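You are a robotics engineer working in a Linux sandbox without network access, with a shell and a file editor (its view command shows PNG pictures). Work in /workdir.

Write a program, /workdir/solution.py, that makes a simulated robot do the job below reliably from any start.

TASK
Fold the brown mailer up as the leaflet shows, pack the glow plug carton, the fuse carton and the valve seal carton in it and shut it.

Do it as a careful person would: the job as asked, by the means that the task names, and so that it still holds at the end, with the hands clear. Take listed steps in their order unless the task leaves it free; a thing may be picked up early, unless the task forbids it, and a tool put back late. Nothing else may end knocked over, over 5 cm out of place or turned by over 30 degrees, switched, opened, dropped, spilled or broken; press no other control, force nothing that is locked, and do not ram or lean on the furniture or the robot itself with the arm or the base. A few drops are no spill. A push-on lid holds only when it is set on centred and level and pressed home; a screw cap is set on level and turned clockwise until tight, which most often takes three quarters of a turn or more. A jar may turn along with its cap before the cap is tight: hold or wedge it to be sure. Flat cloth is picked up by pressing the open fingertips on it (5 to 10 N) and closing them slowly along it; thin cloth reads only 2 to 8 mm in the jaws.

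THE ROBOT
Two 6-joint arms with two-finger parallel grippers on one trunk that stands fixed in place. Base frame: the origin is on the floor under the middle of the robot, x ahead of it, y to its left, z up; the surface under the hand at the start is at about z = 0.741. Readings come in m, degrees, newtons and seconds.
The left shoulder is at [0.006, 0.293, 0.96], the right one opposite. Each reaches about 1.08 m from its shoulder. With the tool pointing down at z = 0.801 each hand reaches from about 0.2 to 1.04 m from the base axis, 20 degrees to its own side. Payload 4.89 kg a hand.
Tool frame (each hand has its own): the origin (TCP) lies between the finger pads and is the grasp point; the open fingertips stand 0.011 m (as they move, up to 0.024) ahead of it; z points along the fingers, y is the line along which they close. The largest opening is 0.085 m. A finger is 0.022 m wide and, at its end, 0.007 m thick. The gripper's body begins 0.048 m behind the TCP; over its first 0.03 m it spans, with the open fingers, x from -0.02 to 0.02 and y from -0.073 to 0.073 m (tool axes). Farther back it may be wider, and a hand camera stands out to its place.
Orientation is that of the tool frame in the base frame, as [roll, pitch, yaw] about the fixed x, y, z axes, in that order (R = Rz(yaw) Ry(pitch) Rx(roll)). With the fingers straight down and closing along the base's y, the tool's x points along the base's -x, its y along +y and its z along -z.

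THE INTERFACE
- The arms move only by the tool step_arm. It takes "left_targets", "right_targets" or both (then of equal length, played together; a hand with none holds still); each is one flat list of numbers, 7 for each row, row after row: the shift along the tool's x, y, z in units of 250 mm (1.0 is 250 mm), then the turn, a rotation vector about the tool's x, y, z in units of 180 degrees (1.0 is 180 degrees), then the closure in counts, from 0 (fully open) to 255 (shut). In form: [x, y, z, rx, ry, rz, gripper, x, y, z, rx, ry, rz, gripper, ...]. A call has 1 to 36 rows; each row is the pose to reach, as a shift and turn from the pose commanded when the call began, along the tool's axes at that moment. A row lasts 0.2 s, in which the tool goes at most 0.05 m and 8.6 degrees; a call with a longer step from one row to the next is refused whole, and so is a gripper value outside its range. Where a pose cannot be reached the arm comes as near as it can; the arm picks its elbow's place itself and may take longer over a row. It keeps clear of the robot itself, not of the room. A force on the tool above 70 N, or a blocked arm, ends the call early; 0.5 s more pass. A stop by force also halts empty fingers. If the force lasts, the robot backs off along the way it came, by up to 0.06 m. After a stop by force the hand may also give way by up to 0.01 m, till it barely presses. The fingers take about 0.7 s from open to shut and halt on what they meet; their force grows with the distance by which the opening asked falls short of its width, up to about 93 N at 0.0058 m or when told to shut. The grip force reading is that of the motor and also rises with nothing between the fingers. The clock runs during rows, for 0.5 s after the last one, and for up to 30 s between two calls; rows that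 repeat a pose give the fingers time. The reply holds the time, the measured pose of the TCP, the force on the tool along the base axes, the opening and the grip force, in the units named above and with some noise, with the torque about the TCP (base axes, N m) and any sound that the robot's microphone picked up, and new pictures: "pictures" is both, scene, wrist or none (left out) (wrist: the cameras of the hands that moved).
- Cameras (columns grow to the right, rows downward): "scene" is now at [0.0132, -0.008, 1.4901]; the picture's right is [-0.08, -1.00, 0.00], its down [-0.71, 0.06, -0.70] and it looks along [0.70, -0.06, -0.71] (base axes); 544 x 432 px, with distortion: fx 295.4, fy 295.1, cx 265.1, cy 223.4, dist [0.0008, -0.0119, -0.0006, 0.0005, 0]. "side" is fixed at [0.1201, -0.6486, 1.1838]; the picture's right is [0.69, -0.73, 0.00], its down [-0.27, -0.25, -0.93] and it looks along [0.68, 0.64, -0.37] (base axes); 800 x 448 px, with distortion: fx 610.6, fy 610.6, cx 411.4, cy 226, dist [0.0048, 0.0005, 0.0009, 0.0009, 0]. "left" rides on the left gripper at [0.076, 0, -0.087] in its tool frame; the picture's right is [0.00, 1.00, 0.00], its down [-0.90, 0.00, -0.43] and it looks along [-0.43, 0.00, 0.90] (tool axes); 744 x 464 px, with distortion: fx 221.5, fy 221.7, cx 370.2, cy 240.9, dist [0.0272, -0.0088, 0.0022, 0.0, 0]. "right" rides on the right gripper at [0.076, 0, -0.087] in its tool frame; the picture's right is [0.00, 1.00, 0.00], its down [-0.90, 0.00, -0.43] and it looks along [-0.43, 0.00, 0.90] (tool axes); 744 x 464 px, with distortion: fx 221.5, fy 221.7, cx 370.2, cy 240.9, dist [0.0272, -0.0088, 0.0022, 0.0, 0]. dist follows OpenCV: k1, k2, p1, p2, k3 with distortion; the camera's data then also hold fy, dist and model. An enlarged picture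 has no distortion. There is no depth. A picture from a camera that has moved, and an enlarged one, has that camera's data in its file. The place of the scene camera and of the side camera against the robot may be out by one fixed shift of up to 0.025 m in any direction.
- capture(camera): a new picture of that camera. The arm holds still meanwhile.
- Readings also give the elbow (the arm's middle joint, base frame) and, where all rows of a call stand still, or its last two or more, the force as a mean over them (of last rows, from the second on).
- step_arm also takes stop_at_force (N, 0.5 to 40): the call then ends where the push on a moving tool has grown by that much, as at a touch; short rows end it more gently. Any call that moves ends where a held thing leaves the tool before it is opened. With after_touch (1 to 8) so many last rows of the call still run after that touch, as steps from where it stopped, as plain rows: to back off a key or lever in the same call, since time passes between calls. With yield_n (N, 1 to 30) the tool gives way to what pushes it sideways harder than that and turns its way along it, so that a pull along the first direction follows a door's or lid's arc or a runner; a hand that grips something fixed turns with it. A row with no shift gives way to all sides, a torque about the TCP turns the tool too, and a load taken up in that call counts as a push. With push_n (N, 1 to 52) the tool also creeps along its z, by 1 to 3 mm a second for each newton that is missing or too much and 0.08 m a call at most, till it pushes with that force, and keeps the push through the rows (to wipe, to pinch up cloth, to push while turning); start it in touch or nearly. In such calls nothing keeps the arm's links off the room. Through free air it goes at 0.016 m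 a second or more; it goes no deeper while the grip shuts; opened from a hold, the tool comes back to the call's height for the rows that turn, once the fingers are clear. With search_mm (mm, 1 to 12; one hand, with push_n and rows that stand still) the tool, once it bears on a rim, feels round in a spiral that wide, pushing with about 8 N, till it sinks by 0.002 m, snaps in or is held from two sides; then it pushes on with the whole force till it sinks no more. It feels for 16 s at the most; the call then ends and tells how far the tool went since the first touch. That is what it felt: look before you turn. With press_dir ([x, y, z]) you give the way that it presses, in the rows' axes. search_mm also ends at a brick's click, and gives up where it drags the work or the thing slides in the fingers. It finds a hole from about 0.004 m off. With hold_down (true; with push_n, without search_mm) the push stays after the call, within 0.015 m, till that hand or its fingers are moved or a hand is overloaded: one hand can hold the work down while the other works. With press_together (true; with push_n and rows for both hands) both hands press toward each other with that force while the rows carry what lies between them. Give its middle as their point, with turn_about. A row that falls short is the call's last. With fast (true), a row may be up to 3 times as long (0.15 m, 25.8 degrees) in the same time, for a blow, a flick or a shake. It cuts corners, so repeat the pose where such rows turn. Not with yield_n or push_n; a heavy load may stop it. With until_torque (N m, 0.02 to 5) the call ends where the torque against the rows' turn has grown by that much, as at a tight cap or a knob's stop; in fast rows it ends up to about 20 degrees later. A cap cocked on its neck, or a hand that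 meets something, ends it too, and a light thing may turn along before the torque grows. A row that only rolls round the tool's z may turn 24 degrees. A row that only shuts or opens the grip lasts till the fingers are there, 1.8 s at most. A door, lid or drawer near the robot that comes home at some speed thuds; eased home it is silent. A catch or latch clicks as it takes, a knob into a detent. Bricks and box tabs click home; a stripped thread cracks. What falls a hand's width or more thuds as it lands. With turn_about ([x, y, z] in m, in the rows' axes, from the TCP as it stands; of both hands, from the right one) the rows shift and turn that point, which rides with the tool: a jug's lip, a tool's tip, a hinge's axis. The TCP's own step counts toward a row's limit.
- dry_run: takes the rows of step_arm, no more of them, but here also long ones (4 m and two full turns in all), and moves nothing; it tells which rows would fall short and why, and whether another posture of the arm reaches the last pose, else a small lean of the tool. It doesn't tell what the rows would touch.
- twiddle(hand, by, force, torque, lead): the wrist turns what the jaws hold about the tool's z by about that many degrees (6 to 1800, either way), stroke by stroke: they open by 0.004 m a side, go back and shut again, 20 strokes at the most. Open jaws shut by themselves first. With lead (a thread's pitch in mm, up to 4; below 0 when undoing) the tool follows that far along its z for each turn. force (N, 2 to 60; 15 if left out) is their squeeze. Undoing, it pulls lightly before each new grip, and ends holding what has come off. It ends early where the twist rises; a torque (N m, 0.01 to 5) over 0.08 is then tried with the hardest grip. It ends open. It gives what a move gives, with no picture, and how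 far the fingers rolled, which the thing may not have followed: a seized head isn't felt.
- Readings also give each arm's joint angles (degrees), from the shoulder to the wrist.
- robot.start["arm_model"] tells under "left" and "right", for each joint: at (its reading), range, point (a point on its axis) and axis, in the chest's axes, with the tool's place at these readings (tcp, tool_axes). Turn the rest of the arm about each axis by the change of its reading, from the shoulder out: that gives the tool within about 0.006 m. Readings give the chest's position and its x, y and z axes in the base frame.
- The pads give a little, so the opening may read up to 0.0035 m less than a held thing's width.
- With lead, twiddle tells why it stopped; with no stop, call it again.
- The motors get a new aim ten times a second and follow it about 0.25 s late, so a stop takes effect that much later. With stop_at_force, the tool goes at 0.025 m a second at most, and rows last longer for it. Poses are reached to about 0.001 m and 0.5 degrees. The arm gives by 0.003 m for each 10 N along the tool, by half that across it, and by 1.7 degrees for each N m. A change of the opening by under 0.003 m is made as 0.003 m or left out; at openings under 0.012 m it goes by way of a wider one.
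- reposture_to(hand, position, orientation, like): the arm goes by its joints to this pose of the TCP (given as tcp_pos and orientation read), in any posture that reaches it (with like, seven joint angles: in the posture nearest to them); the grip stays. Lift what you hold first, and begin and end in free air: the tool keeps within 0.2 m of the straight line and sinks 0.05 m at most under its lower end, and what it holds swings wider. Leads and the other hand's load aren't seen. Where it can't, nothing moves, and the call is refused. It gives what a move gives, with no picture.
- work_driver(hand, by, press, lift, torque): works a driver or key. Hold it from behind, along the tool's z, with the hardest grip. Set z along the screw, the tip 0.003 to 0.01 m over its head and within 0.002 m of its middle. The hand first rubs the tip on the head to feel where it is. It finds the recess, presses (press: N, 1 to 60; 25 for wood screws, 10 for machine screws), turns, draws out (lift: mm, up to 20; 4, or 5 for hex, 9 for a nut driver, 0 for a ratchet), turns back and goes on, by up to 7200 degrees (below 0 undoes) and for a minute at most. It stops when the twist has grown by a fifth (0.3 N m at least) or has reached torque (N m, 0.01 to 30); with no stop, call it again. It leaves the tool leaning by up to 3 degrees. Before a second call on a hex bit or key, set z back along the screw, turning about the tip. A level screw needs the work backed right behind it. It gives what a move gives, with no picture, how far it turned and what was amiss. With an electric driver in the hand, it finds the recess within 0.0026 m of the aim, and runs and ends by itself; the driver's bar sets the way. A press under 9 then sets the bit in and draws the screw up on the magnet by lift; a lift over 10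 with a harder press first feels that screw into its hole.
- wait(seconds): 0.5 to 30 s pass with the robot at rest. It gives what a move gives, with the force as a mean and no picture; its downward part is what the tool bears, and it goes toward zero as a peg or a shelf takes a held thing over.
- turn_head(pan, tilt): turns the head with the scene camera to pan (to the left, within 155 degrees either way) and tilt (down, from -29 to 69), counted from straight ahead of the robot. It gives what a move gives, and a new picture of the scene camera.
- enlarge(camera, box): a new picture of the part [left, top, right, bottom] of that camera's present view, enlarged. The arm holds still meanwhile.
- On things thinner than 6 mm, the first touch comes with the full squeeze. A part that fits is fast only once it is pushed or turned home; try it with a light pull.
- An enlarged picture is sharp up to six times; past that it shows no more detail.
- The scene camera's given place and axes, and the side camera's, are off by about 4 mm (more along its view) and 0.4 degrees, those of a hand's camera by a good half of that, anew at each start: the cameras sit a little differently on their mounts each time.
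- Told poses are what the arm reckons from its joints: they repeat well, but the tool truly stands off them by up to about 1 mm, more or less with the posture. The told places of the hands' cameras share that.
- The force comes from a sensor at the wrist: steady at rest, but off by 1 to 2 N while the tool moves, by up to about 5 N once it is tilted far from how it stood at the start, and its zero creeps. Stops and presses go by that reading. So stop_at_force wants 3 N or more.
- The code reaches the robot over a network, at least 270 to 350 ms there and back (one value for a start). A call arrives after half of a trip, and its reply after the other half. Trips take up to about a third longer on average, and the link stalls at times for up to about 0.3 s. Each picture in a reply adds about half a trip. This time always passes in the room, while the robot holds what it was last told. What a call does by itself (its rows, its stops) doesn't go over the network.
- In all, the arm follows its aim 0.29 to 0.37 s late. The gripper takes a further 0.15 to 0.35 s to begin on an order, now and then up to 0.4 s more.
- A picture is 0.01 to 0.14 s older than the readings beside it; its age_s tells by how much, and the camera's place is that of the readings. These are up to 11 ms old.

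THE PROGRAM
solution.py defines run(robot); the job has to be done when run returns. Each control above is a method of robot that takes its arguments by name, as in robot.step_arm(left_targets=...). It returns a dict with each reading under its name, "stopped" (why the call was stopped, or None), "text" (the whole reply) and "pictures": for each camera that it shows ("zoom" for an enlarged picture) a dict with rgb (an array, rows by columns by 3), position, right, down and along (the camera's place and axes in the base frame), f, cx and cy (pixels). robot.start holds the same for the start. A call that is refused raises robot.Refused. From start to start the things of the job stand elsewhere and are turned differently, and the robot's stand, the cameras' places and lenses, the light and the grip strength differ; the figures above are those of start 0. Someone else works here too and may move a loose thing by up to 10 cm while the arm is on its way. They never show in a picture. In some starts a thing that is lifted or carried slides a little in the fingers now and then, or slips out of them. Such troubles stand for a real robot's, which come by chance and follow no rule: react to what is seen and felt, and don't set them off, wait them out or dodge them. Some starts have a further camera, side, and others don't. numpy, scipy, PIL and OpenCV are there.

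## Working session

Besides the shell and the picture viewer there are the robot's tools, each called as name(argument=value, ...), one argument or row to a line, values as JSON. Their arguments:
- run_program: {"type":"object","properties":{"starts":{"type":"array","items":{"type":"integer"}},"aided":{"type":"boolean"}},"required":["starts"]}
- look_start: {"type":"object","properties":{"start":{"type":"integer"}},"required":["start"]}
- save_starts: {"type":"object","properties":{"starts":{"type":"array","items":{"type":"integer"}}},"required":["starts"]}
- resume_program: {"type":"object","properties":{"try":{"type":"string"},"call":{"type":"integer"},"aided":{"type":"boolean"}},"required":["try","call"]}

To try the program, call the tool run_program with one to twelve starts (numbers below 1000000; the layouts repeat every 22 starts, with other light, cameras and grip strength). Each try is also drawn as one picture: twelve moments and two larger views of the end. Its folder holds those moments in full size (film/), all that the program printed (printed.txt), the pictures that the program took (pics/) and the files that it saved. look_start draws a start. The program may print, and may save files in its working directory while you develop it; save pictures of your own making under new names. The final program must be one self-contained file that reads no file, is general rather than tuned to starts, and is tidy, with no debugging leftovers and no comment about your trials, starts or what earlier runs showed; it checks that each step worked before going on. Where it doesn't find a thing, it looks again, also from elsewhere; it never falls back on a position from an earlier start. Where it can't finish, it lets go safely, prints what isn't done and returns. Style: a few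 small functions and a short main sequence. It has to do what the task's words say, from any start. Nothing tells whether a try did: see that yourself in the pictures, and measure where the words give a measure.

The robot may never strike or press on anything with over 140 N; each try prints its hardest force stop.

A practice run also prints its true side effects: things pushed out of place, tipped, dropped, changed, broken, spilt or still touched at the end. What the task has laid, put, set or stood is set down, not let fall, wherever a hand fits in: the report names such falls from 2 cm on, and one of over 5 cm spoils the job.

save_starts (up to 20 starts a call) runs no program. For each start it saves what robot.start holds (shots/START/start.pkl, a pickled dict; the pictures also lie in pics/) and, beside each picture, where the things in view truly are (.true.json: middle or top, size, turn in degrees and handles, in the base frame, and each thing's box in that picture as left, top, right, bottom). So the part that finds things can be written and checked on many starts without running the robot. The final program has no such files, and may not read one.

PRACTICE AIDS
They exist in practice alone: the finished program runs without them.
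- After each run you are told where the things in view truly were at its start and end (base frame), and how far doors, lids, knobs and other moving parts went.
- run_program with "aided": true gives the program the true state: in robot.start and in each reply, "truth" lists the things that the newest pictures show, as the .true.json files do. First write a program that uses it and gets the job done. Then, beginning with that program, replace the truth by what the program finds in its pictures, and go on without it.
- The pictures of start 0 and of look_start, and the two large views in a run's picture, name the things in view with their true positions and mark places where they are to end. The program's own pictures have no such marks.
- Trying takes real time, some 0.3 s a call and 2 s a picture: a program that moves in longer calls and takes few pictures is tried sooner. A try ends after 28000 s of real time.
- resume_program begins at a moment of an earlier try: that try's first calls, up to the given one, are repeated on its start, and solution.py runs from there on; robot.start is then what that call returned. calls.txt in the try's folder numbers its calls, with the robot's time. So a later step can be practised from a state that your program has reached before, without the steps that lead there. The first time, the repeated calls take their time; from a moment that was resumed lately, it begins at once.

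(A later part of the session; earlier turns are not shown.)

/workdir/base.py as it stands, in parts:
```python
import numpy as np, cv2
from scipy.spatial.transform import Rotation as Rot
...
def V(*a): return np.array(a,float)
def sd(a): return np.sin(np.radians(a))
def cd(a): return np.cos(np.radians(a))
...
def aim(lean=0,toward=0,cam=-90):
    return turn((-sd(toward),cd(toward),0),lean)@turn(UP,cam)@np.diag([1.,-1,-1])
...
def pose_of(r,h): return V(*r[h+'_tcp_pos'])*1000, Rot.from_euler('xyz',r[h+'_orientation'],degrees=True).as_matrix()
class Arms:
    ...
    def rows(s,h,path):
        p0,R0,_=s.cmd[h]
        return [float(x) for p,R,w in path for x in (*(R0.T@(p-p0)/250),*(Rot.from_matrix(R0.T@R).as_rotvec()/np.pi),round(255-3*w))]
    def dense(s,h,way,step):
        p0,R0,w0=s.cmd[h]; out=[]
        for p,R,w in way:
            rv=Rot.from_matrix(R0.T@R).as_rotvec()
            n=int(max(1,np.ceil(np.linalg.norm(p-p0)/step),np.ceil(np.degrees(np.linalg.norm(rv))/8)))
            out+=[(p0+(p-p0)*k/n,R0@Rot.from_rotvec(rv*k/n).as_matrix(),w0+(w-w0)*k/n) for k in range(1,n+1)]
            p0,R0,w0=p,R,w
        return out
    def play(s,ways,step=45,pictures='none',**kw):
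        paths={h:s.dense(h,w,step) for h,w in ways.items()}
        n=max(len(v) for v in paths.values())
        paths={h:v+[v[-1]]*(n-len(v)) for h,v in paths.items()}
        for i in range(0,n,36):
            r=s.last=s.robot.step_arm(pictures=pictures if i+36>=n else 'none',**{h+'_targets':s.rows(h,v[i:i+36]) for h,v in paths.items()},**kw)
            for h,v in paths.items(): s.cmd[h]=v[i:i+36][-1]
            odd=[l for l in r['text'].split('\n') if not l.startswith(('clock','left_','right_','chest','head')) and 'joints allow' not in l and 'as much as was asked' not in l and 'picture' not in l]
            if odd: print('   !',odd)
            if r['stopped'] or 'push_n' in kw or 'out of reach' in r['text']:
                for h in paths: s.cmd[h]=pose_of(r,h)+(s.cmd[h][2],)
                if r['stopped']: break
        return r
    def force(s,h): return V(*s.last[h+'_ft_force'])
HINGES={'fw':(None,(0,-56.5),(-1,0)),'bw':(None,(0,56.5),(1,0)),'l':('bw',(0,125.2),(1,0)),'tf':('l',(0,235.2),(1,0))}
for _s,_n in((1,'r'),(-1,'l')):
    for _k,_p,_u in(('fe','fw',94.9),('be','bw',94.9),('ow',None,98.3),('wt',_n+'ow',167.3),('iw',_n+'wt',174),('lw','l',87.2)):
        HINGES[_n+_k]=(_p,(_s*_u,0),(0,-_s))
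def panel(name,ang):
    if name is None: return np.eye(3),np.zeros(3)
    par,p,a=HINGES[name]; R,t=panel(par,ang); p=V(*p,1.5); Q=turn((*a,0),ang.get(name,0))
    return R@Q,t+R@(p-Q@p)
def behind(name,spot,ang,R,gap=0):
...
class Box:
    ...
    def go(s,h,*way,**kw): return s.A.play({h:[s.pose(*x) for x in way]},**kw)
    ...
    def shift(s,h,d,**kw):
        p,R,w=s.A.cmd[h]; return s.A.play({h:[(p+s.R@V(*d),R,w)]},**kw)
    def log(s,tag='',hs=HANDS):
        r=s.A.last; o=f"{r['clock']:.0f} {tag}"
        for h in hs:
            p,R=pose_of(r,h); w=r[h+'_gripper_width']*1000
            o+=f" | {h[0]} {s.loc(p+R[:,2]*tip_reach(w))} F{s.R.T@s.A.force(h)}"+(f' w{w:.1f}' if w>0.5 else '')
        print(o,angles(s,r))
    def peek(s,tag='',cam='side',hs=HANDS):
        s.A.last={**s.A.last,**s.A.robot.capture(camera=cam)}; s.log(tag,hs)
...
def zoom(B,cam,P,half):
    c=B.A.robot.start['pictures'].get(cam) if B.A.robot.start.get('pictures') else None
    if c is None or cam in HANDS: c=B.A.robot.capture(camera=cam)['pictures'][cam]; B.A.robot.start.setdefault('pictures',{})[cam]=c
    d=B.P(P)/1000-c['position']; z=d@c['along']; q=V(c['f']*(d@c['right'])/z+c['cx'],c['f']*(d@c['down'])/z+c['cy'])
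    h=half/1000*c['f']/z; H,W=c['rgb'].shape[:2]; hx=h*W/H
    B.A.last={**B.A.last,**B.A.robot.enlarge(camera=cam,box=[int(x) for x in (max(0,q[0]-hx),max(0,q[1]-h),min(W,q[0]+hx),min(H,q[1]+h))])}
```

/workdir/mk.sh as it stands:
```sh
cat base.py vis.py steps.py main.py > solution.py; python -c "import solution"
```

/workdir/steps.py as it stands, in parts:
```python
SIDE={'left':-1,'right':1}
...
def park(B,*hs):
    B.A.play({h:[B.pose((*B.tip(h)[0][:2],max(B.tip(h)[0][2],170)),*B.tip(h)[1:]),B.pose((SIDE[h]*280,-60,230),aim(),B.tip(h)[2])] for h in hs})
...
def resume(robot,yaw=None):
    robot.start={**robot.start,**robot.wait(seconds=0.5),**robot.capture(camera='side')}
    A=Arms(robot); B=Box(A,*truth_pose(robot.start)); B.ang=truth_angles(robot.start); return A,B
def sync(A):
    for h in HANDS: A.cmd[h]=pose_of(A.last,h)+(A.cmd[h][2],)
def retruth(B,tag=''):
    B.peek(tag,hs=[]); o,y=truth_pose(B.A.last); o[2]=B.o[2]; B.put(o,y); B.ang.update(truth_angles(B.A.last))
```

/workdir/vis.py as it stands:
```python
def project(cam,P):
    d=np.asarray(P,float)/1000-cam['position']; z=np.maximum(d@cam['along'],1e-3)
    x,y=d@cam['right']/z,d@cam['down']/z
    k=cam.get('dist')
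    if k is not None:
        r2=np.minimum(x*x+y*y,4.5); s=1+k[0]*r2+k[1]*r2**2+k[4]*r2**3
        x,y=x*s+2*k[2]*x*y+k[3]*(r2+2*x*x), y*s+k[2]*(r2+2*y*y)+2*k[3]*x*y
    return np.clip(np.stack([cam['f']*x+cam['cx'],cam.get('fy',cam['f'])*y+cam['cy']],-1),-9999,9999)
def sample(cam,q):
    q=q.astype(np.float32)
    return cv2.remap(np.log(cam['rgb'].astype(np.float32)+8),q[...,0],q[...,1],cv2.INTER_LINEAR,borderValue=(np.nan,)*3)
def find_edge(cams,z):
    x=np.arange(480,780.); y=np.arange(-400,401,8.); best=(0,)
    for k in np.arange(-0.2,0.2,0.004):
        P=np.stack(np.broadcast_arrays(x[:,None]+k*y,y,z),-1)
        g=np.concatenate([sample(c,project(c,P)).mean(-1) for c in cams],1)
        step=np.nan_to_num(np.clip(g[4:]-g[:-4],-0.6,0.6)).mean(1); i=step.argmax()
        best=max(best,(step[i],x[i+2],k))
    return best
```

run_program(
  starts=[11,0,20,16],
  aided=true,
)

```text
start 11: the program ran to its end; ended at 235 s after 105 calls; force stops 2, the hardest at 84 N; side effects: none; picture: runs/016_start11/film.png
truly, at the start (base frame, m): brown mailer middle [0.723, 0.068, 0.749], turned -90.0 degrees; glow plug carton middle [0.931, 0.284, 0.757], turned 4.0 degrees; brown mailer inside top [0.727, 0.068, 0.75], turned -90.0 degrees; fuse carton middle [0.776, -0.338, 0.755], turned -60.0 degrees; valve seal carton middle [0.628, -0.256, 0.756], turned -49.0 degrees; brown mailer left front ear middle [0.634, 0.188, 0.749], turned to -0.0 degrees (shut 90.0, open 0.0); brown mailer right front ear middle [0.632, -0.052, 0.749], turned to -0.0 degrees (shut 90.0, open 0.0); brown mailer front wall middle [0.632, 0.068, 0.749], turned to 0.0 degrees (shut 90.0, open 0.0); brown mailer right inner wall middle [0.722, -0.14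, 0.749], turned to 0.0 degrees (shut 90.0, open 0.0); brown mailer right wall top middle [0.722, -0.103, 0.749], turned to 0.0 degrees (shut 90.0, open 0.0); brown mailer left outer wall middle [0.723, 0.201, 0.749], turned to -0.0 degrees (shut 90.0, open 0.0); brown mailer right outer wall middle [0.722, -0.065, 0.749], turned to -0.0 degrees (shut 90.0, open 0.0); brown mailer left wall top middle [0.723, 0.239, 0.749], turned to 0.0 degrees (shut 90.0, open 0.0); brown mailer left inner wall middle [0.724, 0.276, 0.749], turned to 0.0 degrees (shut 90.0, open 0.0); brown mailer left back ear middle [0.813, 0.188, 0.749], turned to 0.0 degrees (shut 90.0, open 0.0); brown mailer right back ear middle [0.812, -0.053, 0.749], turned to 0.0 degrees (shut 90.0, open 0.0)
truly, at the end (base frame, m): brown mailer middle [0.655, 0.07, 0.749], turned -95.0 degrees; glow plug carton middle [0.931, 0.284, 0.757], turned 4.0 degrees; brown mailer inside top [0.659, 0.07, 0.75], turned -95.0 degrees; fuse carton middle [0.776, -0.338, 0.755], turned -60.0 degrees; valve seal carton middle [0.628, -0.256, 0.756], turned -49.0 degrees; brown mailer right inner wall middle [0.639, -0.111, 0.82], turned to -0.0 degrees (shut 90.0, open 0.0); brown mailer left inner wall middle [0.674, 0.278, 0.749], turned to -0.0 degrees (shut 90.0, open 0.0); brown mailer right wall top middle [0.642, -0.083, 0.796], turned to 0.4 degrees (shut 90.0, open 0.0); brown mailer left lid wing middle [0.776, 0.173, 0.86], turned to 0.0 degrees (shut 90.0, open 0.0); brown mailer left front ear middle [0.615, 0.173, 0.79], turned to 80.4 degrees (shut 90.0, open 0.0); brown mailer left wall top middle [0.671, 0.24, 0.749], turned to -0.0 degrees (shut 90.0, open 0.0); brown mailer right front ear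 middle [0.597, -0.026, 0.789], turned to 76.5 degrees (shut 90.0, open 0.0); brown mailer left outer wall middle [0.667, 0.203, 0.749], turned to 0.0 degrees (shut 90.0, open 0.0); brown mailer left back ear middle [0.713, 0.165, 0.789], turned to 79.9 degrees (shut 90.0, open 0.0); brown mailer right outer wall middle [0.644, -0.054, 0.771], turned to 40.4 degrees (shut 90.0, open 0.0); brown mailer right lid wing middle [0.755, -0.052, 0.86], turned to 0.9 degrees (shut 90.0, open 0.0)
truly, parts that move: brown mailer left front ear turns from 90 (shut) to 0 (open) degrees: -0 at the start, -0 to 151.4 on the way, 80.4 at the end; brown mailer right front ear turns from 90 (shut) to 0 (open) degrees: -0 at the start, -0 to 144.1 on the way, 76.5 at the end; brown mailer front wall turns from 90 (shut) to 0 (open) degrees: 0 at the start, -3.9 to 131.9 on the way, 63.1 at the end; brown mailer right inner wall turns from 90 (shut) to 0 (open) degrees: 0 at the start, -0.1 to 0 on the way, -0 at the end; brown mailer right wall top turns from 90 (shut) to 0 (open) degrees: 0 at the start, -0.2 to 0.4 on the way, 0.4 at the end; brown mailer left outer wall turns from 90 (shut) to 0 (open) degrees: -0 at the start, -0 to 0.6 on the way, 0 at the end; brown mailer right outer wall turns from 90 (shut) to 0 (open) degrees: -0 at the start, -0 to 88.3 on the way, 40.4 at the end; brown mailer left wall top turns from 90 (shut) to 0 (open) degrees: 0 at the start, 0 to 0 on the way, -0 at the end
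fe M[0. 0. 2.] -0 t0 bw=65 fw=63 lbe=80 lfe=151 rbe=-1
   ! ['stops so far: 1, the hardest at 84 N', 'stopped in row 6 (left hand): the force on the tool passed its limit at 84 N (the readings are from after the stop); the commanded pose is now the measured one']
146 low M[0. 0. 2.] -0 t0 bw=65 fw=63 lbe=80 lfe=80 rbe=-1
   ! ['stops so far: 2, the hardest at 84 N', 'stopped in row 3 (left hand): the force on the tool passed its limit at 83 N (the readings are from after the stop); the commanded pose is now the measured one']
   ! ['stops so far: 2, the hardest at 84 N']
   ! ['stops so far: 2, the hardest at 84 N']
   ! ['stops so far: 2, the hardest at 84 N']
   ! ['stops so far: 2, the hardest at 84 N']
159  M[ 0. -1.  2.] -0 t0 lbe=80 lfe=80 rlw=1
   ! ['stops so far: 2, the hardest at 84 N']
   ! ['stops so far: 2, the hardest at 84 N']
   ! ['stops so far: 2, the hardest at 84 N']
   ! ['stops so far: 2, the hardest at 84 N']
   ! ['stops so far: 2, the hardest at 84 N']
   ! ['stops so far: 2, the hardest at 84 N']
181 rbe M[0. 0. 2.] -0 t0 bw=65 fw=63 lbe=80 lfe=80 rbe=146 rlw=1
   ! ['stops so far: 2, the hardest at 84 N']
   ! ['stops so far: 2, the hardest at 84 N']
   ! ['stops so far: 2, the hardest at 84 N']
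   ! ['stops so far: 2, the hardest at 84 N']
   ! ['stops so far: 2, the hardest at 84 N']
196 rfe M[-0.  1.  2.] -0 t0 bw=64 fw=64 lbe=80 lfe=80 rbe=80 rfe=144
   ! ['stops so far: 2, the hardest at 84 N']
   ! ['stops so far: 2, the hardest at 84 N']
   ! ['stops so far: 2, the hardest at 84 N']
   ! ['stops so far: 2, the hardest at 84 N']
   ! ['stops so far: 2, the hardest at 84 N']
212 row M[-1.  3.  2.] 2 t0 bw=64 fw=63 lbe=80 lfe=80 rbe=89 rfe=89 row=88
   ! ['stops so far: 2, the hardest at 84 N']
   ! ['stops so far: 2, the hardest at 84 N']
   ! ['stops so far: 2, the hardest at 84 N']
   ! ['stops so far: 2, the hardest at 84 N', 'stopped in row 2 (left hand): the held thing left the tool; the commanded pose is now the measured one']
   ! ['stops so far: 2, the hardest at 84 N']
   ! ['stops so far: 2, the hardest at 84 N']
   ! ['stops so far: 2, the hardest at 84 N']
   ! ['stops so far: 2, the hardest at 84 N']
   ! ['stops so far: 2, the hardest at 84 N', 'stopped in row 1 (left hand): the held thing left the tool; the commanded pose is now the measured one']
   ! ['stops so far: 2, the hardest at 84 N']
234  M[  2. -13.   2.] -1 t0 lbe=80 lfe=80 rfe=76 rlw=1 row=40
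234  M[0. 0. 2.] 0 t0 lbe=80 lfe=80 rfe=76 rlw=1 row=40

start 0: the program ran to its end; ended at 243 s after 101 calls; force stops 1, the hardest at 98 N; side effects: none; picture: runs/016_start0/film.png
truly, at the start (base frame, m): brown mailer middle [0.791, -0.131, 0.742], turned -135.0 degrees; glow plug carton middle [0.711, 0.307, 0.749], turned 31.0 degrees; brown mailer inside top [0.793, -0.134, 0.744], turned -135.0 degrees; fuse carton middle [0.719, -0.392, 0.748], turned -118.0 degrees; valve seal carton middle [0.875, -0.433, 0.749], turned -66.0 degrees; brown mailer right inner wall middle [0.644, -0.279, 0.742], turned to 0.0 degrees (shut 90.0, open 0.0); brown mailer right wall top middle [0.67, -0.252, 0.742], turned to 0.0 degrees (shut 90.0, open 0.0); brown mailer right outer wall middle [0.697, -0.225, 0.742], turned to -0.0 degrees (shut 90.0, open 0.0); brown mailer right back ear middle [0.769, -0.28, 0.742], turned to 0.0 degrees (shut 90.0, open 0.0); brown mailer right lid wing middle [0.839, -0.338, 0.742], turned to 0.0 degrees (shut 90.0, open 0.0); brown mailer front wall middle [0.726, -0.067, 0.742], turned to 0.0 degrees (shut 90.0, open 0.0); brown mailer right front ear middle [0.642, -0.153, 0.742], turned to -0.0 degrees (shut 90.0, open 0.0); brown mailer left front ear middle [0.812, 0.017, 0.742], turned to -0.0 degrees (shut 90.0, open 0.0)
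truly, at the end (base frame, m): brown mailer middle [0.67, -0.099, 0.742], turned -89.0 degrees; glow plug carton middle [0.711, 0.307, 0.749], turned 31.0 degrees; brown mailer inside top [0.674, -0.099, 0.744], turned -89.0 degrees; fuse carton middle [0.719, -0.392, 0.748], turned -118.0 degrees; valve seal carton middle [0.875, -0.433, 0.749], turned -66.0 degrees; brown mailer left inner wall middle [0.666, 0.081, 0.815], turned to 0.0 degrees (shut 90.0, open 0.0); brown mailer left wall top middle [0.667, 0.053, 0.79], turned to 0.1 degrees (shut 90.0, open 0.0); brown mailer right inner wall middle [0.675, -0.288, 0.804], turned to 0.0 degrees (shut 90.0, open 0.0); brown mailer left front ear middle [0.619, -0.002, 0.783], turned to 81.0 degrees (shut 90.0, open 0.0); brown mailer right wall top middle [0.674, -0.257, 0.783], turned to 0.7 degrees (shut 90.0, open 0.0); brown mailer left outer wall middle [0.667, 0.025, 0.765], turned to 41.7 degrees (shut 90.0, open 0.0); brown mailer right front ear middle [0.624, -0.199, 0.783], turned to 82.0 degrees (shut 90.0, open 0.0); brown mailer right outer wall middle [0.673, -0.226, 0.762], turned to 34.2 degrees (shut 90.0, open 0.0); brown mailer left back ear middle [0.757, 0.023, 0.743], turned to 1.3 degrees (shut 90.0, open 0.0); brown mailer front wall middle [0.598, -0.101, 0.773], turned to 63.5 degrees (shut 90.0, open 0.0); brown mailer right back ear middle [0.763, -0.217, 0.742], turned to 0.0 degrees (shut 90.0, open 0.0)
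truly, parts that move: brown mailer right inner wall turns from 90 (shut) to 0 (open) degrees: 0 at the start, 0 to 0 on the way, 0 at the end; brown mailer right wall top turns from 90 (shut) to 0 (open) degrees: 0 at the start, 0 to 1.2 on the way, 0.7 at the end; brown mailer right outer wall turns from 90 (shut) to 0 (open) degrees: -0 at the start, -0 to 75.5 on the way, 34.2 at the end; brown mailer right back ear turns from 90 (shut) to 0 (open) degrees: 0 at the start, 0 to 0 on the way, 0 at the end; brown mailer right lid wing turns from 90 (shut) to 0 (open) degrees: 0 at the start, -0.1 to 0 on the way, 0 at the end; brown mailer front wall turns from 90 (shut) to 0 (open) degrees: 0 at the start, -3.6 to 132.8 on the way, 63.5 at the end; brown mailer right front ear turns from 90 (shut) to 0 (open) degrees: -0 at the start, -0 to 153.5 on the way, 82 at the end; brown mailer left front ear turns from 90 (shut) to 0 (open) degrees: -0 at the start, -0 to 151.6 on the way, 81 at the end
578.0 0.056000000000000216
17 drag42 M[-3.  1.  1.] -1 t0
48 bw | l [-39.2 -34.5  10.3] F[-1.7 -4.  26.6] w60.9 | r [62.  14.9 37. ] F[-1.4 -0.6  0.6] M[ -7. -11.   1.] 6 t0
57 rest | l [-39.2 -34.5  10.3] F[-1.6 -4.2 26.8] w60.9 | r [191.4 123.7  98.5] F[-0.5 -4.2  0.9] M[ -7. -11.   1.] 6 t0
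62  M[ -7. -11.   1.] 6 t0
83 fw | l [-50.  -17.3  38.6] F[-0.5 -4.5  5. ] | r [45.1 29.2  3. ] F[ 0.8  4.  21.2] w59.7 M[-1.  7.  1.] -3 t0 fw=133
   ! ['stopped in row 3 (right hand): the held thing left the tool; the commanded pose is now the measured one']
92  M[-1.  4.  1.] -3 t0 fw=70
106 slid M[-2.  2.  1.] -0 t0 fw=69
117 lbe M[0. 0. 1.] 0 t0 fw=69
134 lfe M[-0.  1.  1.] -1 t0 fw=63 lfe=151
150 low M[-0.  1.  1.] -1 t0 fw=63 lfe=89 low=89
164  M[0. 0. 1.] -1 t0 fw=63 lfe=81 low=43
185 rbe M[1. 1. 1.] -0 t0 fw=63 lfe=81 low=43
202 rfe M[1. 2. 1.] 1 t0 fw=65 lfe=81 low=43 rfe=154
   ! ["right hand out of reach, approached as far as the arm can: row 9 (row 9: the arm would meet the robot's body; short by 0.007 m and 0.0 degrees)"]
   ! ['stops so far: 1, the hardest at 98 N', 'stopped in row 8 (right hand): the force on the tool passed its limit at 98 N (the readings are from after the stop); the commanded pose is now the measured one']
   ! ['stops so far: 1, the hardest at 98 N']
218 row M[-12.  14.   4.] 4 t2 fw=64 lbe=2 lfe=81 low=42 rfe=82 row=76 rwt=1
   ! ['stops so far: 1, the hardest at 98 N']
   ! ['stops so far: 1, the hardest at 98 N']
   ! ['stops so far: 1, the hardest at 98 N']
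   ! ['stops so far: 1, the hardest at 98 N']
   ! ['stops so far: 1, the hardest at 98 N']
   ! ['stops so far: 1, the hardest at 98 N']
   ! ['stops so far: 1, the hardest at 98 N']
   ! ['stops so far: 1, the hardest at 98 N']
   ! ['stops so far: 1, the hardest at 98 N']
   ! ['stops so far: 1, the hardest at 98 N']
   ! ['stops so far: 1, the hardest at 98 N']
242  M[-13.  11.   1.] 3 t0 fw=64 lbe=1 lfe=81 low=42 rfe=82 row=34 rwt=1
242  M[0. 0. 1.] -0 t0 fw=64 lbe=1 lfe=81 low=42 rfe=82 row=34 rwt=1

start 20: the program ran to its end; ended at 247 s after 103 calls; force stops 0; side effects: none; picture: runs/016_start20/film.png
truly, at the start (base frame, m): brown mailer middle [0.74, -0.03, 0.737], turned -93.0 degrees; glow plug carton middle [0.949, 0.365, 0.745], turned -24.0 degrees; brown mailer inside top [0.744, -0.03, 0.739], turned -93.0 degrees; fuse carton middle [0.952, -0.38, 0.743], turned -20.0 degrees; valve seal carton middle [1.042, -0.184, 0.745], turned 166.0 degrees; brown mailer left inner wall middle [0.752, 0.178, 0.737], turned to 0.0 degrees (shut 90.0, open 0.0); brown mailer left front ear middle [0.658, 0.095, 0.737], turned to -0.0 degrees (shut 90.0, open 0.0); brown mailer left wall top middle [0.75, 0.141, 0.737], turned to 0.0 degrees (shut 90.0, open 0.0); brown mailer left outer wall middle [0.748, 0.103, 0.737], turned to -0.0 degrees (shut 90.0, open 0.0); brown mailer right front ear middle [0.644, -0.145, 0.737], turned to -0.0 degrees (shut 90.0, open 0.0); brown mailer right inner wall middle [0.729, -0.237, 0.737], turned to 0.0 degrees (shut 90.0, open 0.0); brown mailer right wall top middle [0.731, -0.2, 0.737], turned to 0.0 degrees (shut 90.0, open 0.0); brown mailer front wall middle [0.65, -0.025, 0.737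], turned to -0.0 degrees (shut 90.0, open 0.0); brown mailer left back ear middle [0.837, 0.085, 0.737], turned to 0.0 degrees (shut 90.0, open 0.0); brown mailer right outer wall middle [0.733, -0.162, 0.737], turned to -0.0 degrees (shut 90.0, open 0.0); brown mailer right back ear middle [0.823, -0.154, 0.737], turned to 0.0 degrees (shut 90.0, open 0.0)
truly, at the end (base frame, m): brown mailer middle [0.744, -0.034, 0.737], turned -96.0 degrees; glow plug carton middle [0.949, 0.365, 0.745], turned -24.0 degrees; brown mailer inside top [0.748, -0.034, 0.739], turned -96.0 degrees; fuse carton middle [0.952, -0.38, 0.743], turned -20.0 degrees; valve seal carton middle [1.042, -0.184, 0.745], turned 166.0 degrees; brown mailer left inner wall middle [0.764, 0.146, 0.81], turned to 0.0 degrees (shut 90.0, open 0.0); brown mailer right inner wall middle [0.723, -0.214, 0.81], turned to 0.0 degrees (shut 90.0, open 0.0); brown mailer left wall top middle [0.761, 0.118, 0.785], turned to 0.2 degrees (shut 90.0, open 0.0); brown mailer right wall top middle [0.727, -0.186, 0.785], turned to 0.1 degrees (shut 90.0, open 0.0); brown mailer left front ear middle [0.706, 0.07, 0.778], turned to 81.0 degrees (shut 90.0, open 0.0); brown mailer left outer wall middle [0.758, 0.09, 0.76], turned to 41.2 degrees (shut 90.0, open 0.0); brown mailer right front ear middle [0.684, -0.126, 0.778], turned to 81.7 degrees (shut 90.0, open 0.0); brown mailer right outer wall middle [0.73, -0.157, 0.76], turned to 41.2 degrees (shut 90.0, open 0.0); brown mailer left back ear middle [0.846, 0.076, 0.737], turned to 0.0 degrees (shut 90.0, open 0.0); brown mailer front wall middle [0.672, -0.026, 0.768], turned to 63.1 degrees (shut 90.0, open 0.0); brown mailer right back ear middle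 [0.819, -0.163, 0.737], turned to 0.0 degrees (shut 90.0, open 0.0)
truly, parts that move: brown mailer left inner wall turns from 90 (shut) to 0 (open) degrees: 0 at the start, 0 to 0 on the way, 0 at the end; brown mailer left front ear turns from 90 (shut) to 0 (open) degrees: -0 at the start, -0 to 151.1 on the way, 81 at the end; brown mailer left wall top turns from 90 (shut) to 0 (open) degrees: 0 at the start, 0 to 0.2 on the way, 0.2 at the end; brown mailer left outer wall turns from 90 (shut) to 0 (open) degrees: -0 at the start, -0 to 88.3 on the way, 41.2 at the end; brown mailer right front ear turns from 90 (shut) to 0 (open) degrees: -0 at the start, -0 to 152.4 on the way, 81.7 at the end; brown mailer right inner wall turns from 90 (shut) to 0 (open) degrees: 0 at the start, 0 to 0 on the way, 0 at the end; brown mailer right wall top turns from 90 (shut) to 0 (open) degrees: 0 at the start, 0 to 0.1 on the way, 0.1 at the end; brown mailer front wall turns from 90 (shut) to 0 (open) degrees: -0 at the start, -3.6 to 132.1 on the way, 63.1 at the end
660.0 0.10400000000000026
14 drag-3 M[-1.  1.  1.] -0 t0
50 bw | l [-40.2 -33.5  10.2] F[-2.3  5.2 27.9] w62.0 | r [61.9 15.2 36.2] F[ 0.2 -0.2  0.8] M[-6. -7.  1.] 5 t0
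58 rest | l [-40.2 -33.5  10.2] F[-1.5  5.9 27.5] w62.0 | r [190.8 124.6  98.8] F[ 0.4 -1.5  0.5] M[-6. -7.  1.] 5 t0
   ! ['stopped in row 1 (left hand): the held thing left the tool; the commanded pose is now the measured one']
64  M[-6. -8.  1.] 4 t0
85 fw | l [-49.6 -17.9  39. ] F[ 1.8 -1.1  2.6] | r [45.4 30.   2.4] F[ 2.8  3.9 24.8] w62.5 M[1. 8. 1.] -3 t0 fw=132
   ! ['stopped in row 3 (right hand): the held thing left the tool; the commanded pose is now the measured one']
95  M[-0.  5.  1.] -3 t0 fw=69
109 slid M[-0.  7.  1.] -1 t0 fw=69
121 lbe M[0. 0. 1.] -0 t0 fw=69
138 lfe M[0. 0. 1.] -0 t0 fw=65 lfe=151
154 low M[-0.  1.  1.] -0 t0 fw=64 lfe=89 low=88
   ! ['stopped in row 1 (right hand): the held thing left the tool; the commanded pose is now the measured one']
168  M[0. 0. 1.] -0 t0 fw=64 lfe=81 low=43
190 rbe M[1. 0. 1.] 0 t0 fw=64 lfe=81 low=43
206 rfe M[1. 1. 1.] 0 t0 fw=64 lfe=81 low=43 rfe=152
222 row M[1. 1. 1.] 1 t0 fw=63 lfe=81 low=43 rfe=89 row=89
   ! ['stopped in row 1 (left hand): the held thing left the tool; the commanded pose is now the measured one']
246  M[ 2. -4.  1.] 0 t0 fw=63 lfe=81 low=41 rfe=82 row=41
246  M[0. 0. 1.] 0 t0 fw=63 lfe=81 low=41 rfe=82 row=41

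start 16: the program crashed; ended at 182 s after 91 calls; force stops 0; side effects: post box is still touched; post box front is still touched; picture: runs/016_start16/film.png
truly, at the start (base frame, m): brown mailer middle [0.81, -0.209, 0.738], turned 135.0 degrees; glow plug carton middle [0.834, 0.135, 0.746], turned -128.0 degrees; brown mailer inside top [0.807, -0.212, 0.739], turned 135.0 degrees; fuse carton middle [0.796, -0.557, 0.745], turned -92.0 degrees; valve seal carton middle [1.021, -0.54, 0.745], turned 58.0 degrees; brown mailer right inner wall middle [0.663, -0.062, 0.738], turned to 0.0 degrees (shut 90.0, open 0.0); brown mailer right wall top middle [0.689, -0.088, 0.738], turned to -0.0 degrees (shut 90.0, open 0.0); brown mailer right outer wall middle [0.716, -0.115, 0.738], turned to -0.0 degrees (shut 90.0, open 0.0); brown mailer tuck flap middle [0.622, -0.397, 0.738], turned to -0.0 degrees (shut 90.0, open 0.0); brown mailer right front ear middle [0.789, -0.06, 0.738], turned to -0.0 degrees (shut 90.0, open 0.0); brown mailer right lid wing middle [0.603, -0.257, 0.738], turned to 0.0 degrees (shut 90.0, open 0.0); brown mailer right back ear middle [0.662, -0.187, 0.738], turned to 0.0 degrees (shut 90.0, open 0.0); brown mailer lid middle [0.683, -0.336, 0.738], turned to -0.0 degrees (shut 90.0, open 0.0); brown mailer left lid wing middle [0.763, -0.416, 0.738], turned to 0.0 degrees (shut 90.0, open 0.0); brown mailer back wall middle [0.746, -0.273, 0.738], turned to -0.0 degrees (shut 90.0, open 0.0); brown mailer front wall middle [0.874, -0.145, 0.738], turned to 0.0 degrees (shut 90.0, open 0.0)
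truly, at the end (base frame, m): brown mailer middle [0.83, -0.042, 0.738], turned 167.0 degrees; glow plug carton middle [0.836, 0.143, 0.746], turned -129.0 degrees; brown mailer inside top [0.829, -0.046, 0.739], turned 167.0 degrees; fuse carton middle [0.796, -0.557, 0.745], turned -92.0 degrees; valve seal carton middle [1.021, -0.54, 0.745], turned 58.0 degrees; brown mailer front wall middle [0.851, 0.046, 0.738], turned to 0.0 degrees (shut 90.0, open 0.0); brown mailer right front ear middle [0.734, 0.073, 0.738], turned to 0.0 degrees (shut 90.0, open 0.0); brown mailer right outer wall middle [0.701, -0.012, 0.738], turned to 0.0 degrees (shut 90.0, open 0.0); brown mailer right wall top middle [0.664, -0.003, 0.738], turned to -0.0 degrees (shut 90.0, open 0.0); brown mailer back wall middle [0.809, -0.131, 0.738], turned to 0.0 degrees (shut 90.0, open 0.0); brown mailer right back ear middle [0.693, -0.102, 0.738], turned to 0.0 degrees (shut 90.0, open 0.0); brown mailer left outer wall middle [0.96, -0.073, 0.738], turned to -0.0 degrees (shut 90.0, open 0.0); brown mailer right inner wall middle [0.628, 0.005, 0.738], turned to -0.0 degrees (shut 90.0, open 0.0); brown mailer left back ear middle [0.927, -0.157, 0.738], turned to 0.0 degrees (shut 90.0, open 0.0); brown mailer left front ear middle [0.968, 0.017, 0.738], turned to 0.0 degrees (shut 90.0, open 0.0); brown mailer left wall top middle [0.997, -0.082, 0.738], turned to 0.0 degrees (shut 90.0, open 0.0)
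truly, parts that move: brown mailer right inner wall turns from 90 (shut) to 0 (open) degrees: 0 at the start, 0 to 0 on the way, -0 at the end; brown mailer right wall top turns from 90 (shut) to 0 (open) degrees: -0 at the start, -0 to -0 on the way, -0 at the end; brown mailer right outer wall turns from 90 (shut) to 0 (open) degrees: -0 at the start, -0 to -0 on the way, 0 at the end; brown mailer tuck flap turns from 90 (shut) to 0 (open) degrees: -0 at the start, -0 to -0 on the way, -0 at the end; brown mailer right front ear turns from 90 (shut) to 0 (open) degrees: -0 at the start, -0 to -0 on the way, 0 at the end; brown mailer right lid wing turns from 90 (shut) to 0 (open) degrees: 0 at the start, 0 to 0 on the way, 0 at the end; brown mailer right back ear turns from 90 (shut) to 0 (open) degrees: 0 at the start, 0 to 0 on the way, 0 at the end; brown mailer lid turns from 90 (shut) to 0 (open) degrees: -0 at the start, -0 to -0 on the way, -0 at the end
[-2. -0.  2.] -0 t0
   ! ['left hand out of reach, approached as far as the arm can: row 1 (row 1: joint 3 at its end (1 is at the shoulder); short by 0.013 m and 8.0 degrees)']
   ! ['left hand out of reach, approached as far as the arm can: row 1 (row 1: joint 3 at its end (1 is at the shoulder); short by 0.032 m and 0.0 degrees)']
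   ! ['left hand out of reach, approached as far as the arm can: row 2 (row 2: joint 3 at its end (1 is at the shoulder); short by 0.012 m and 0.0 degrees)']
   ! ['stopped in row 3 (right hand): the held thing left the tool; the commanded pose is now the measured one']
159  M[-1. -0.  2.] -0 t0
177 slid M[-4. 47.  2.] -5 t0
   ! ['left hand out of reach, approached as far as the arm can: row 1 (row 1: joint 3 at its end (1 is at the shoulder); short by 0.017 m and 7.0 degrees)']
   ! ['left hand out of reach, approached as far as the arm can: row 1 (row 1: joint 3 at its end (1 is at the shoulder); short by 0.016 m and 7.0 degrees)']
   ! ['left hand out of reach, approached as far as the arm can: row 1 (row 1: joint 3 at its end (1 is at the shoulder); short by 0.008 m and 4.0 degrees)']
Traceback (most recent call last):
  File "solution.py", line 197, in run
    ears(B,'left'); side_flap(B,'left'); park(B,'left'); B.shift('right',(0,0,30)); park(B,'right'); retruth(B)
    ~~~~^^^^^^^^^^
  File "solution.py", line 164, in ears
    B.go(h,*[at(t) for t in np.linspace(0,158,26)],step=8); B.peek(ear,hs=[])
    ~~~~^^^^^^^^^^^^^^^^^^^^^^^^^^^^^^^^^^^^^^^^^^^^^^^^^^
  File "solution.py", line 60, in go
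    def go(s,h,*way,**kw): return s.A.play({h:[s.pose(*x) for x in way]},**kw)
                                  ~~~~~~~~^^^^^^^^^^^^^^^^^^^^^^^^^^^^^^^^^^^^
  File "solution.py", line 34, in play
    r=s.last=s.robot.step_arm(pictures=pictures if i+36>=n else 'none',**{h+'_targets':s.rows(h,v[i:i+36]) for h,v in paths.items()},**kw)
             ~~~~~~~~~~~~~~~~^^^^^^^^^^^^^^^^^^^^^^^^^^^^^^^^^^^^^^^^^^^^^^^^^^^^^^^^^^^^^^^^^^^^^^^^^^^^^^^^^^^^^^^^^^^^^^^^^^^^^^^^^^^^^
Refused: row 1 steps farther than a row can; nothing moved
```

```bash
cd /workdir; grep -v "stops so far" runs/016_start11/printed.txt | head -12 | cut -c1-230; echo; head -14 runs/016_start16/printed.txt | cut -c1-170; sed -n 8,24p runs/016_start20/calls.txt | tr '\n' ';'; ls runs/016_start20/film runs/016_start20/pics | grep png | tr '\n' ' '
```

```text
571.0 1.6653345369377348e-16
14 drag0 M[-1.  8.  2.] -1 t0
21 drag1 M[-1.  1.  2.] 0 t0
50 bw | l [-40.1 -34.1  11. ] F[-4.3  2.6 25.9] w60.8 | r [62.6 17.7 40.3] F[2.6 6.6 6.5] M[-3. -4.  2.] 2 t0 bw=140 l=-3 lbe=-10 rbe=-10
58 rest | l [-39.5 -34.7  11.1] F[-2.3  2.  26.3] w61.2 | r [190.7 124.7  99.4] F[-4.1 -0.7 -1.2] M[-3. -5.  2.] 2 t0 bw=73 lbe=-1 rbe=-1 rlw=1
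62  M[-3. -5.  2.] 2 t0 bw=73 lbe=-1
84 fw | l [-49.6 -17.6  38.3] F[-0.2 -1.4  9.5] | r [45.1 30.8  3.4] F[ 2.5  5.4 23.5] w62.4 M[0. 8. 2.] -4 t0 bw=72 fw=132 lbe=-1 rbe=-1
   ! ['stopped in row 3 (right hand): the held thing left the tool; the commanded pose is now the measured one']
94  M[0. 6. 2.] -4 t0 bw=72 fw=68 lbe=-1 rbe=-1 rlw=1 tf=1
107 slid M[-2. 13.  2.] -3 t0 bw=70 fw=68 rbe=-1 rlw=1
119 lbe M[0. 0. 2.] -0 t0 bw=66 fw=68 lbe=151 rbe=-1
134 lfe M[0. 0. 2.] -0 t0 bw=65 fw=63 lbe=80 lfe=151 rbe=-1

657.0 0.11200000000000027
15 drag129 M[-16.  19.   2.] -32 t0
28 drag100 M[-8. 24.  2.] -58 t0
43 drag99 M[-9. 22.  2.] -58 t0
55 drag97 M[-9. 21.  2.] -59 t0
67 drag96 M[-7. 21.  2.] -59 t0
80 drag94 M[-7. 19.  2.] -58 t0
93 drag93 M[-7. 18.  2.] -59 t0
   ! ['stopped in row 6 (left hand): the held thing left the tool; the commanded pose is now the measured one']
126 bw | l [-40.4 -34.9  11.1] F[ 3.4  3.7 25.2] w61.6 | r [63.2 15.1 37.2] F[1.1 1.  0.6] M[-1. -0.  2.] -0 t0
133 rest | l [-40.5 -34.9  11.1] F[ 2.6  3.4 24.8] w61.6 | r [191.1 124.6 100.3] F[ 3.9  0.6 -0.5] M[-1. -0.  2.] -0 t0
   ! ['stopped in row 1 (left hand): the held thing left the tool; the commanded pose is now the measured one']
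138  M[0. 0. 2.] -0 t0
   ! ['left hand out of reach, approached as far as the arm can: row 2 (row 2: joint 3 at its end (1 is at the shoulder); short by 0.006 m and 2.0 degrees)']
8 14.0 s capture;9 18.1 s step_arm;10 22.5 s step_arm;11 24.8 s step_arm;12 27.2 s step_arm;13 29.5 s step_arm;14 31.1 s step_arm;15 33.1 s step_arm;16 35.4 s step_arm;17 36.8 s step_arm;18 38.1 s step_arm;19 46.4 s step_arm;20 50.4 s step_arm;21 50.8 s capture;22 55.6 s step_arm;23 58.2 s step_arm;24 58.5 s capture;00_0s.png 01_14s.png 02_29s.png 03_56s.png 04_78s.png 05_93s.png 06_113s.png 07_129s.png 08_154s.png 09_183s.png 10_206s.png 11_247s.png 000_left.png 000_right.png 000_scene.png 000_side.png 001_left.png 001_right.png 001_scene.png 010_side.png 027_side.png 031_side.png 035_side.png 046_side.png 052_side.png 062_side.png 068_side.png 076_side.png 084_side.png 091_side.png 101_side.png 109_side.png 116_side.png 129_side.png 130_zoom.png 
```

View /workdir/runs/016_start20/film.png

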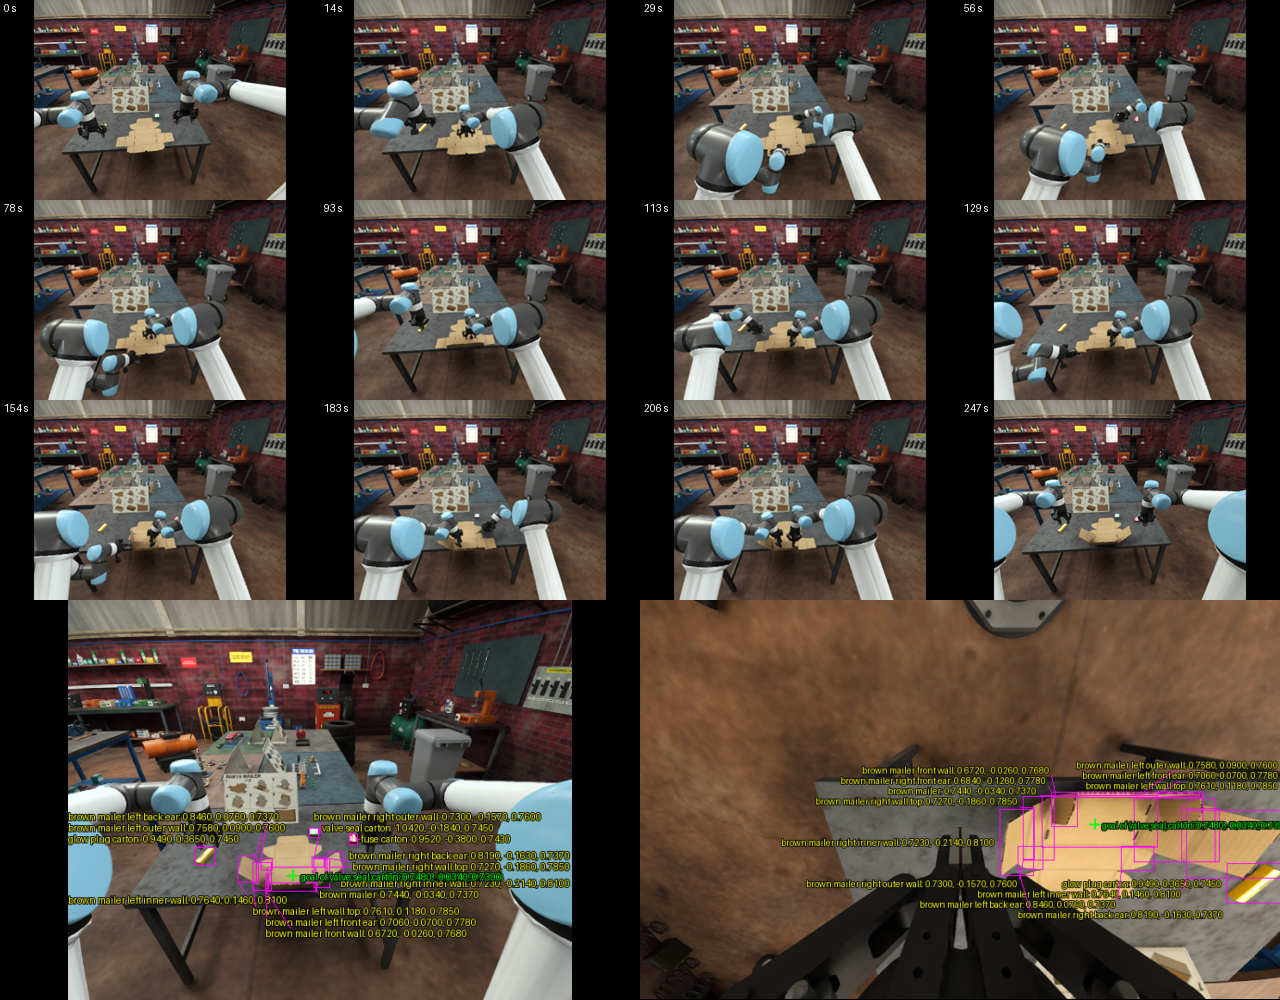

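```bash
cd /workdir; python - <<'E'
s=open('base.py').read()
a=s.index('    def play'); b=s.index('    def force')
s=s[:a]+'''    def play(s,ways,step=45,pictures='none',**kw):
        paths={h:s.dense(h,w,step) for h,w in ways.items()}
        while any(paths.values()):
            paths={h:s.dense(h,v,48) or [s.cmd[h]] for h,v in paths.items()}
            m=max(map(len,paths.values())); n=min(m,36)
            now={h:(v+[v[-1]]*n)[:n] for h,v in paths.items()}
            r=s.last=s.robot.step_arm(pictures=pictures if m==n else 'none',**{h+'_targets':s.rows(h,v) for h,v in now.items()},**kw)
            odd=[l[:150] for l in r['text'].split('\\n') if not l.startswith(('clock','left_','right_','chest','head','stops so')) and not any(k in l for k in('joints allow','as much as was asked','picture','held thing left'))]
            if odd: print('   !',odd)
            for h,v in now.items(): s.cmd[h]=v[-1]
            if r['stopped']:
                n=int(re.search(r'row (\\d+)',r['text']).group(1))-1
                for h,v in now.items(): s.cmd[h]=pose_of(r,h)+(v[n][2],)
                if 'left the tool' not in r['text']:
                    if 'stop_at_force' not in kw: raise RuntimeError(r['stopped'])
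                    break
            elif 'push_n' in kw or 'out of reach' in r['text']:
                for h in now: s.cmd[h]=pose_of(r,h)+(s.cmd[h][2],)
            paths={h:v[n:] for h,v in paths.items()}
        return r
'''+s[b:]
s=s.replace('import numpy as np, cv2','import re, numpy as np, cv2').replace("np.degrees(np.linalg.norm(rv))/8)","np.degrees(np.linalg.norm(rv))/8.01)")
open('base.py','w').write(s)
E
cat >> steps.py <<'E'
def draw_up(B,h):
    s=SIDE[h]
    def at(t,sink):
        k=np.clip((t-64)/28,0,1); v=56.5+61*cd(t)-38*sd(t)
        return (s*(101-11*k),2.7*k*k,1.5+61*sd(t)+38*cd(t)-sink),aim(7*k*k,-90,90-90*s),min(85,2*(v-6.5))
    B.go(h,at(64,-90),at(64,-12)); B.go(h,at(64,4),step=4); B.peek('on ears',hs=[h])
    for a in((64,74),(74,84),(84,92)):
        B.go(h,*[at(t,5) for t in np.linspace(*a,5)[1:]]); B.peek('drawn',hs=[h])
def roll(B,h,v=-10):
    s=SIDE[h]; n=h[0]; R=aim(); w=62
    def edge(t): return (s*(98.3+143.7*cd(t)+1.5+w/2+12.5),v,1.5+143.7*sd(t)-20),R,w
    p=V(*edge(36)[0])
    B.go(h,(p+V(15,0,110),R,w),(p+V(15,0,-5),R,w))
    B.go(h,*[edge(t) for t in np.linspace(38,88,14)]); B.peek('upright')
    def over(t): return (s*(98.3-54*sd(t)+1.5*cd(t)+w/2+6.5),v,70.5+54*cd(t)+1.5*sd(t)),R,w
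    for a in((0,30),(30,60),(60,90)):
        B.go(h,*[over(t) for t in np.linspace(*a,7)[1:]]); B.peek('over%d'%a[1])
    zoom(B,'scene',(0,0,50),130)
    def inside(t):
        ui=91.6-42*cd(t)-1.5*sd(t); uo=np.interp(t,(0,15,40),(112,112,101))
        return (s*(ui+uo)/2,v,70.5-42*sd(t)+1.5*cd(t)),R,uo-ui
    for a in((0,30),(30,60),(60,80)):
        B.go(h,*[inside(t) for t in np.linspace(*a,7)[1:]]); B.peek('in%d'%a[1])
    B.go(h,*[((s*95,v,28),R,10)]*4); B.peek('pinch10')
    B.go(h,*[((s*95,v,28),R,5)]*4); B.peek('pinch5')
    B.go(h,*[((s*95,v,28),R,25)]*3); B.shift(h,(0,0,120)); B.peek('rolled')
E
cat > main.py <<'E'
def run(robot):
    A,B=resume(robot); park(B,'left','right'); sync(A); retruth(B)
    draw_up(B,'left'); zoom(B,'side',(0,0,60),130)
    roll(B,'right'); park(B,'right')
    B.shift('left',(0,0,60)); park(B,'left'); retruth(B)
    zoom(B,'scene',(0,0,50),130); B.log(hs=[])
E
sh mk.sh; tail -1 runs/016_start11/calls.txt
```

```text
105 234.4 s enlarge
```

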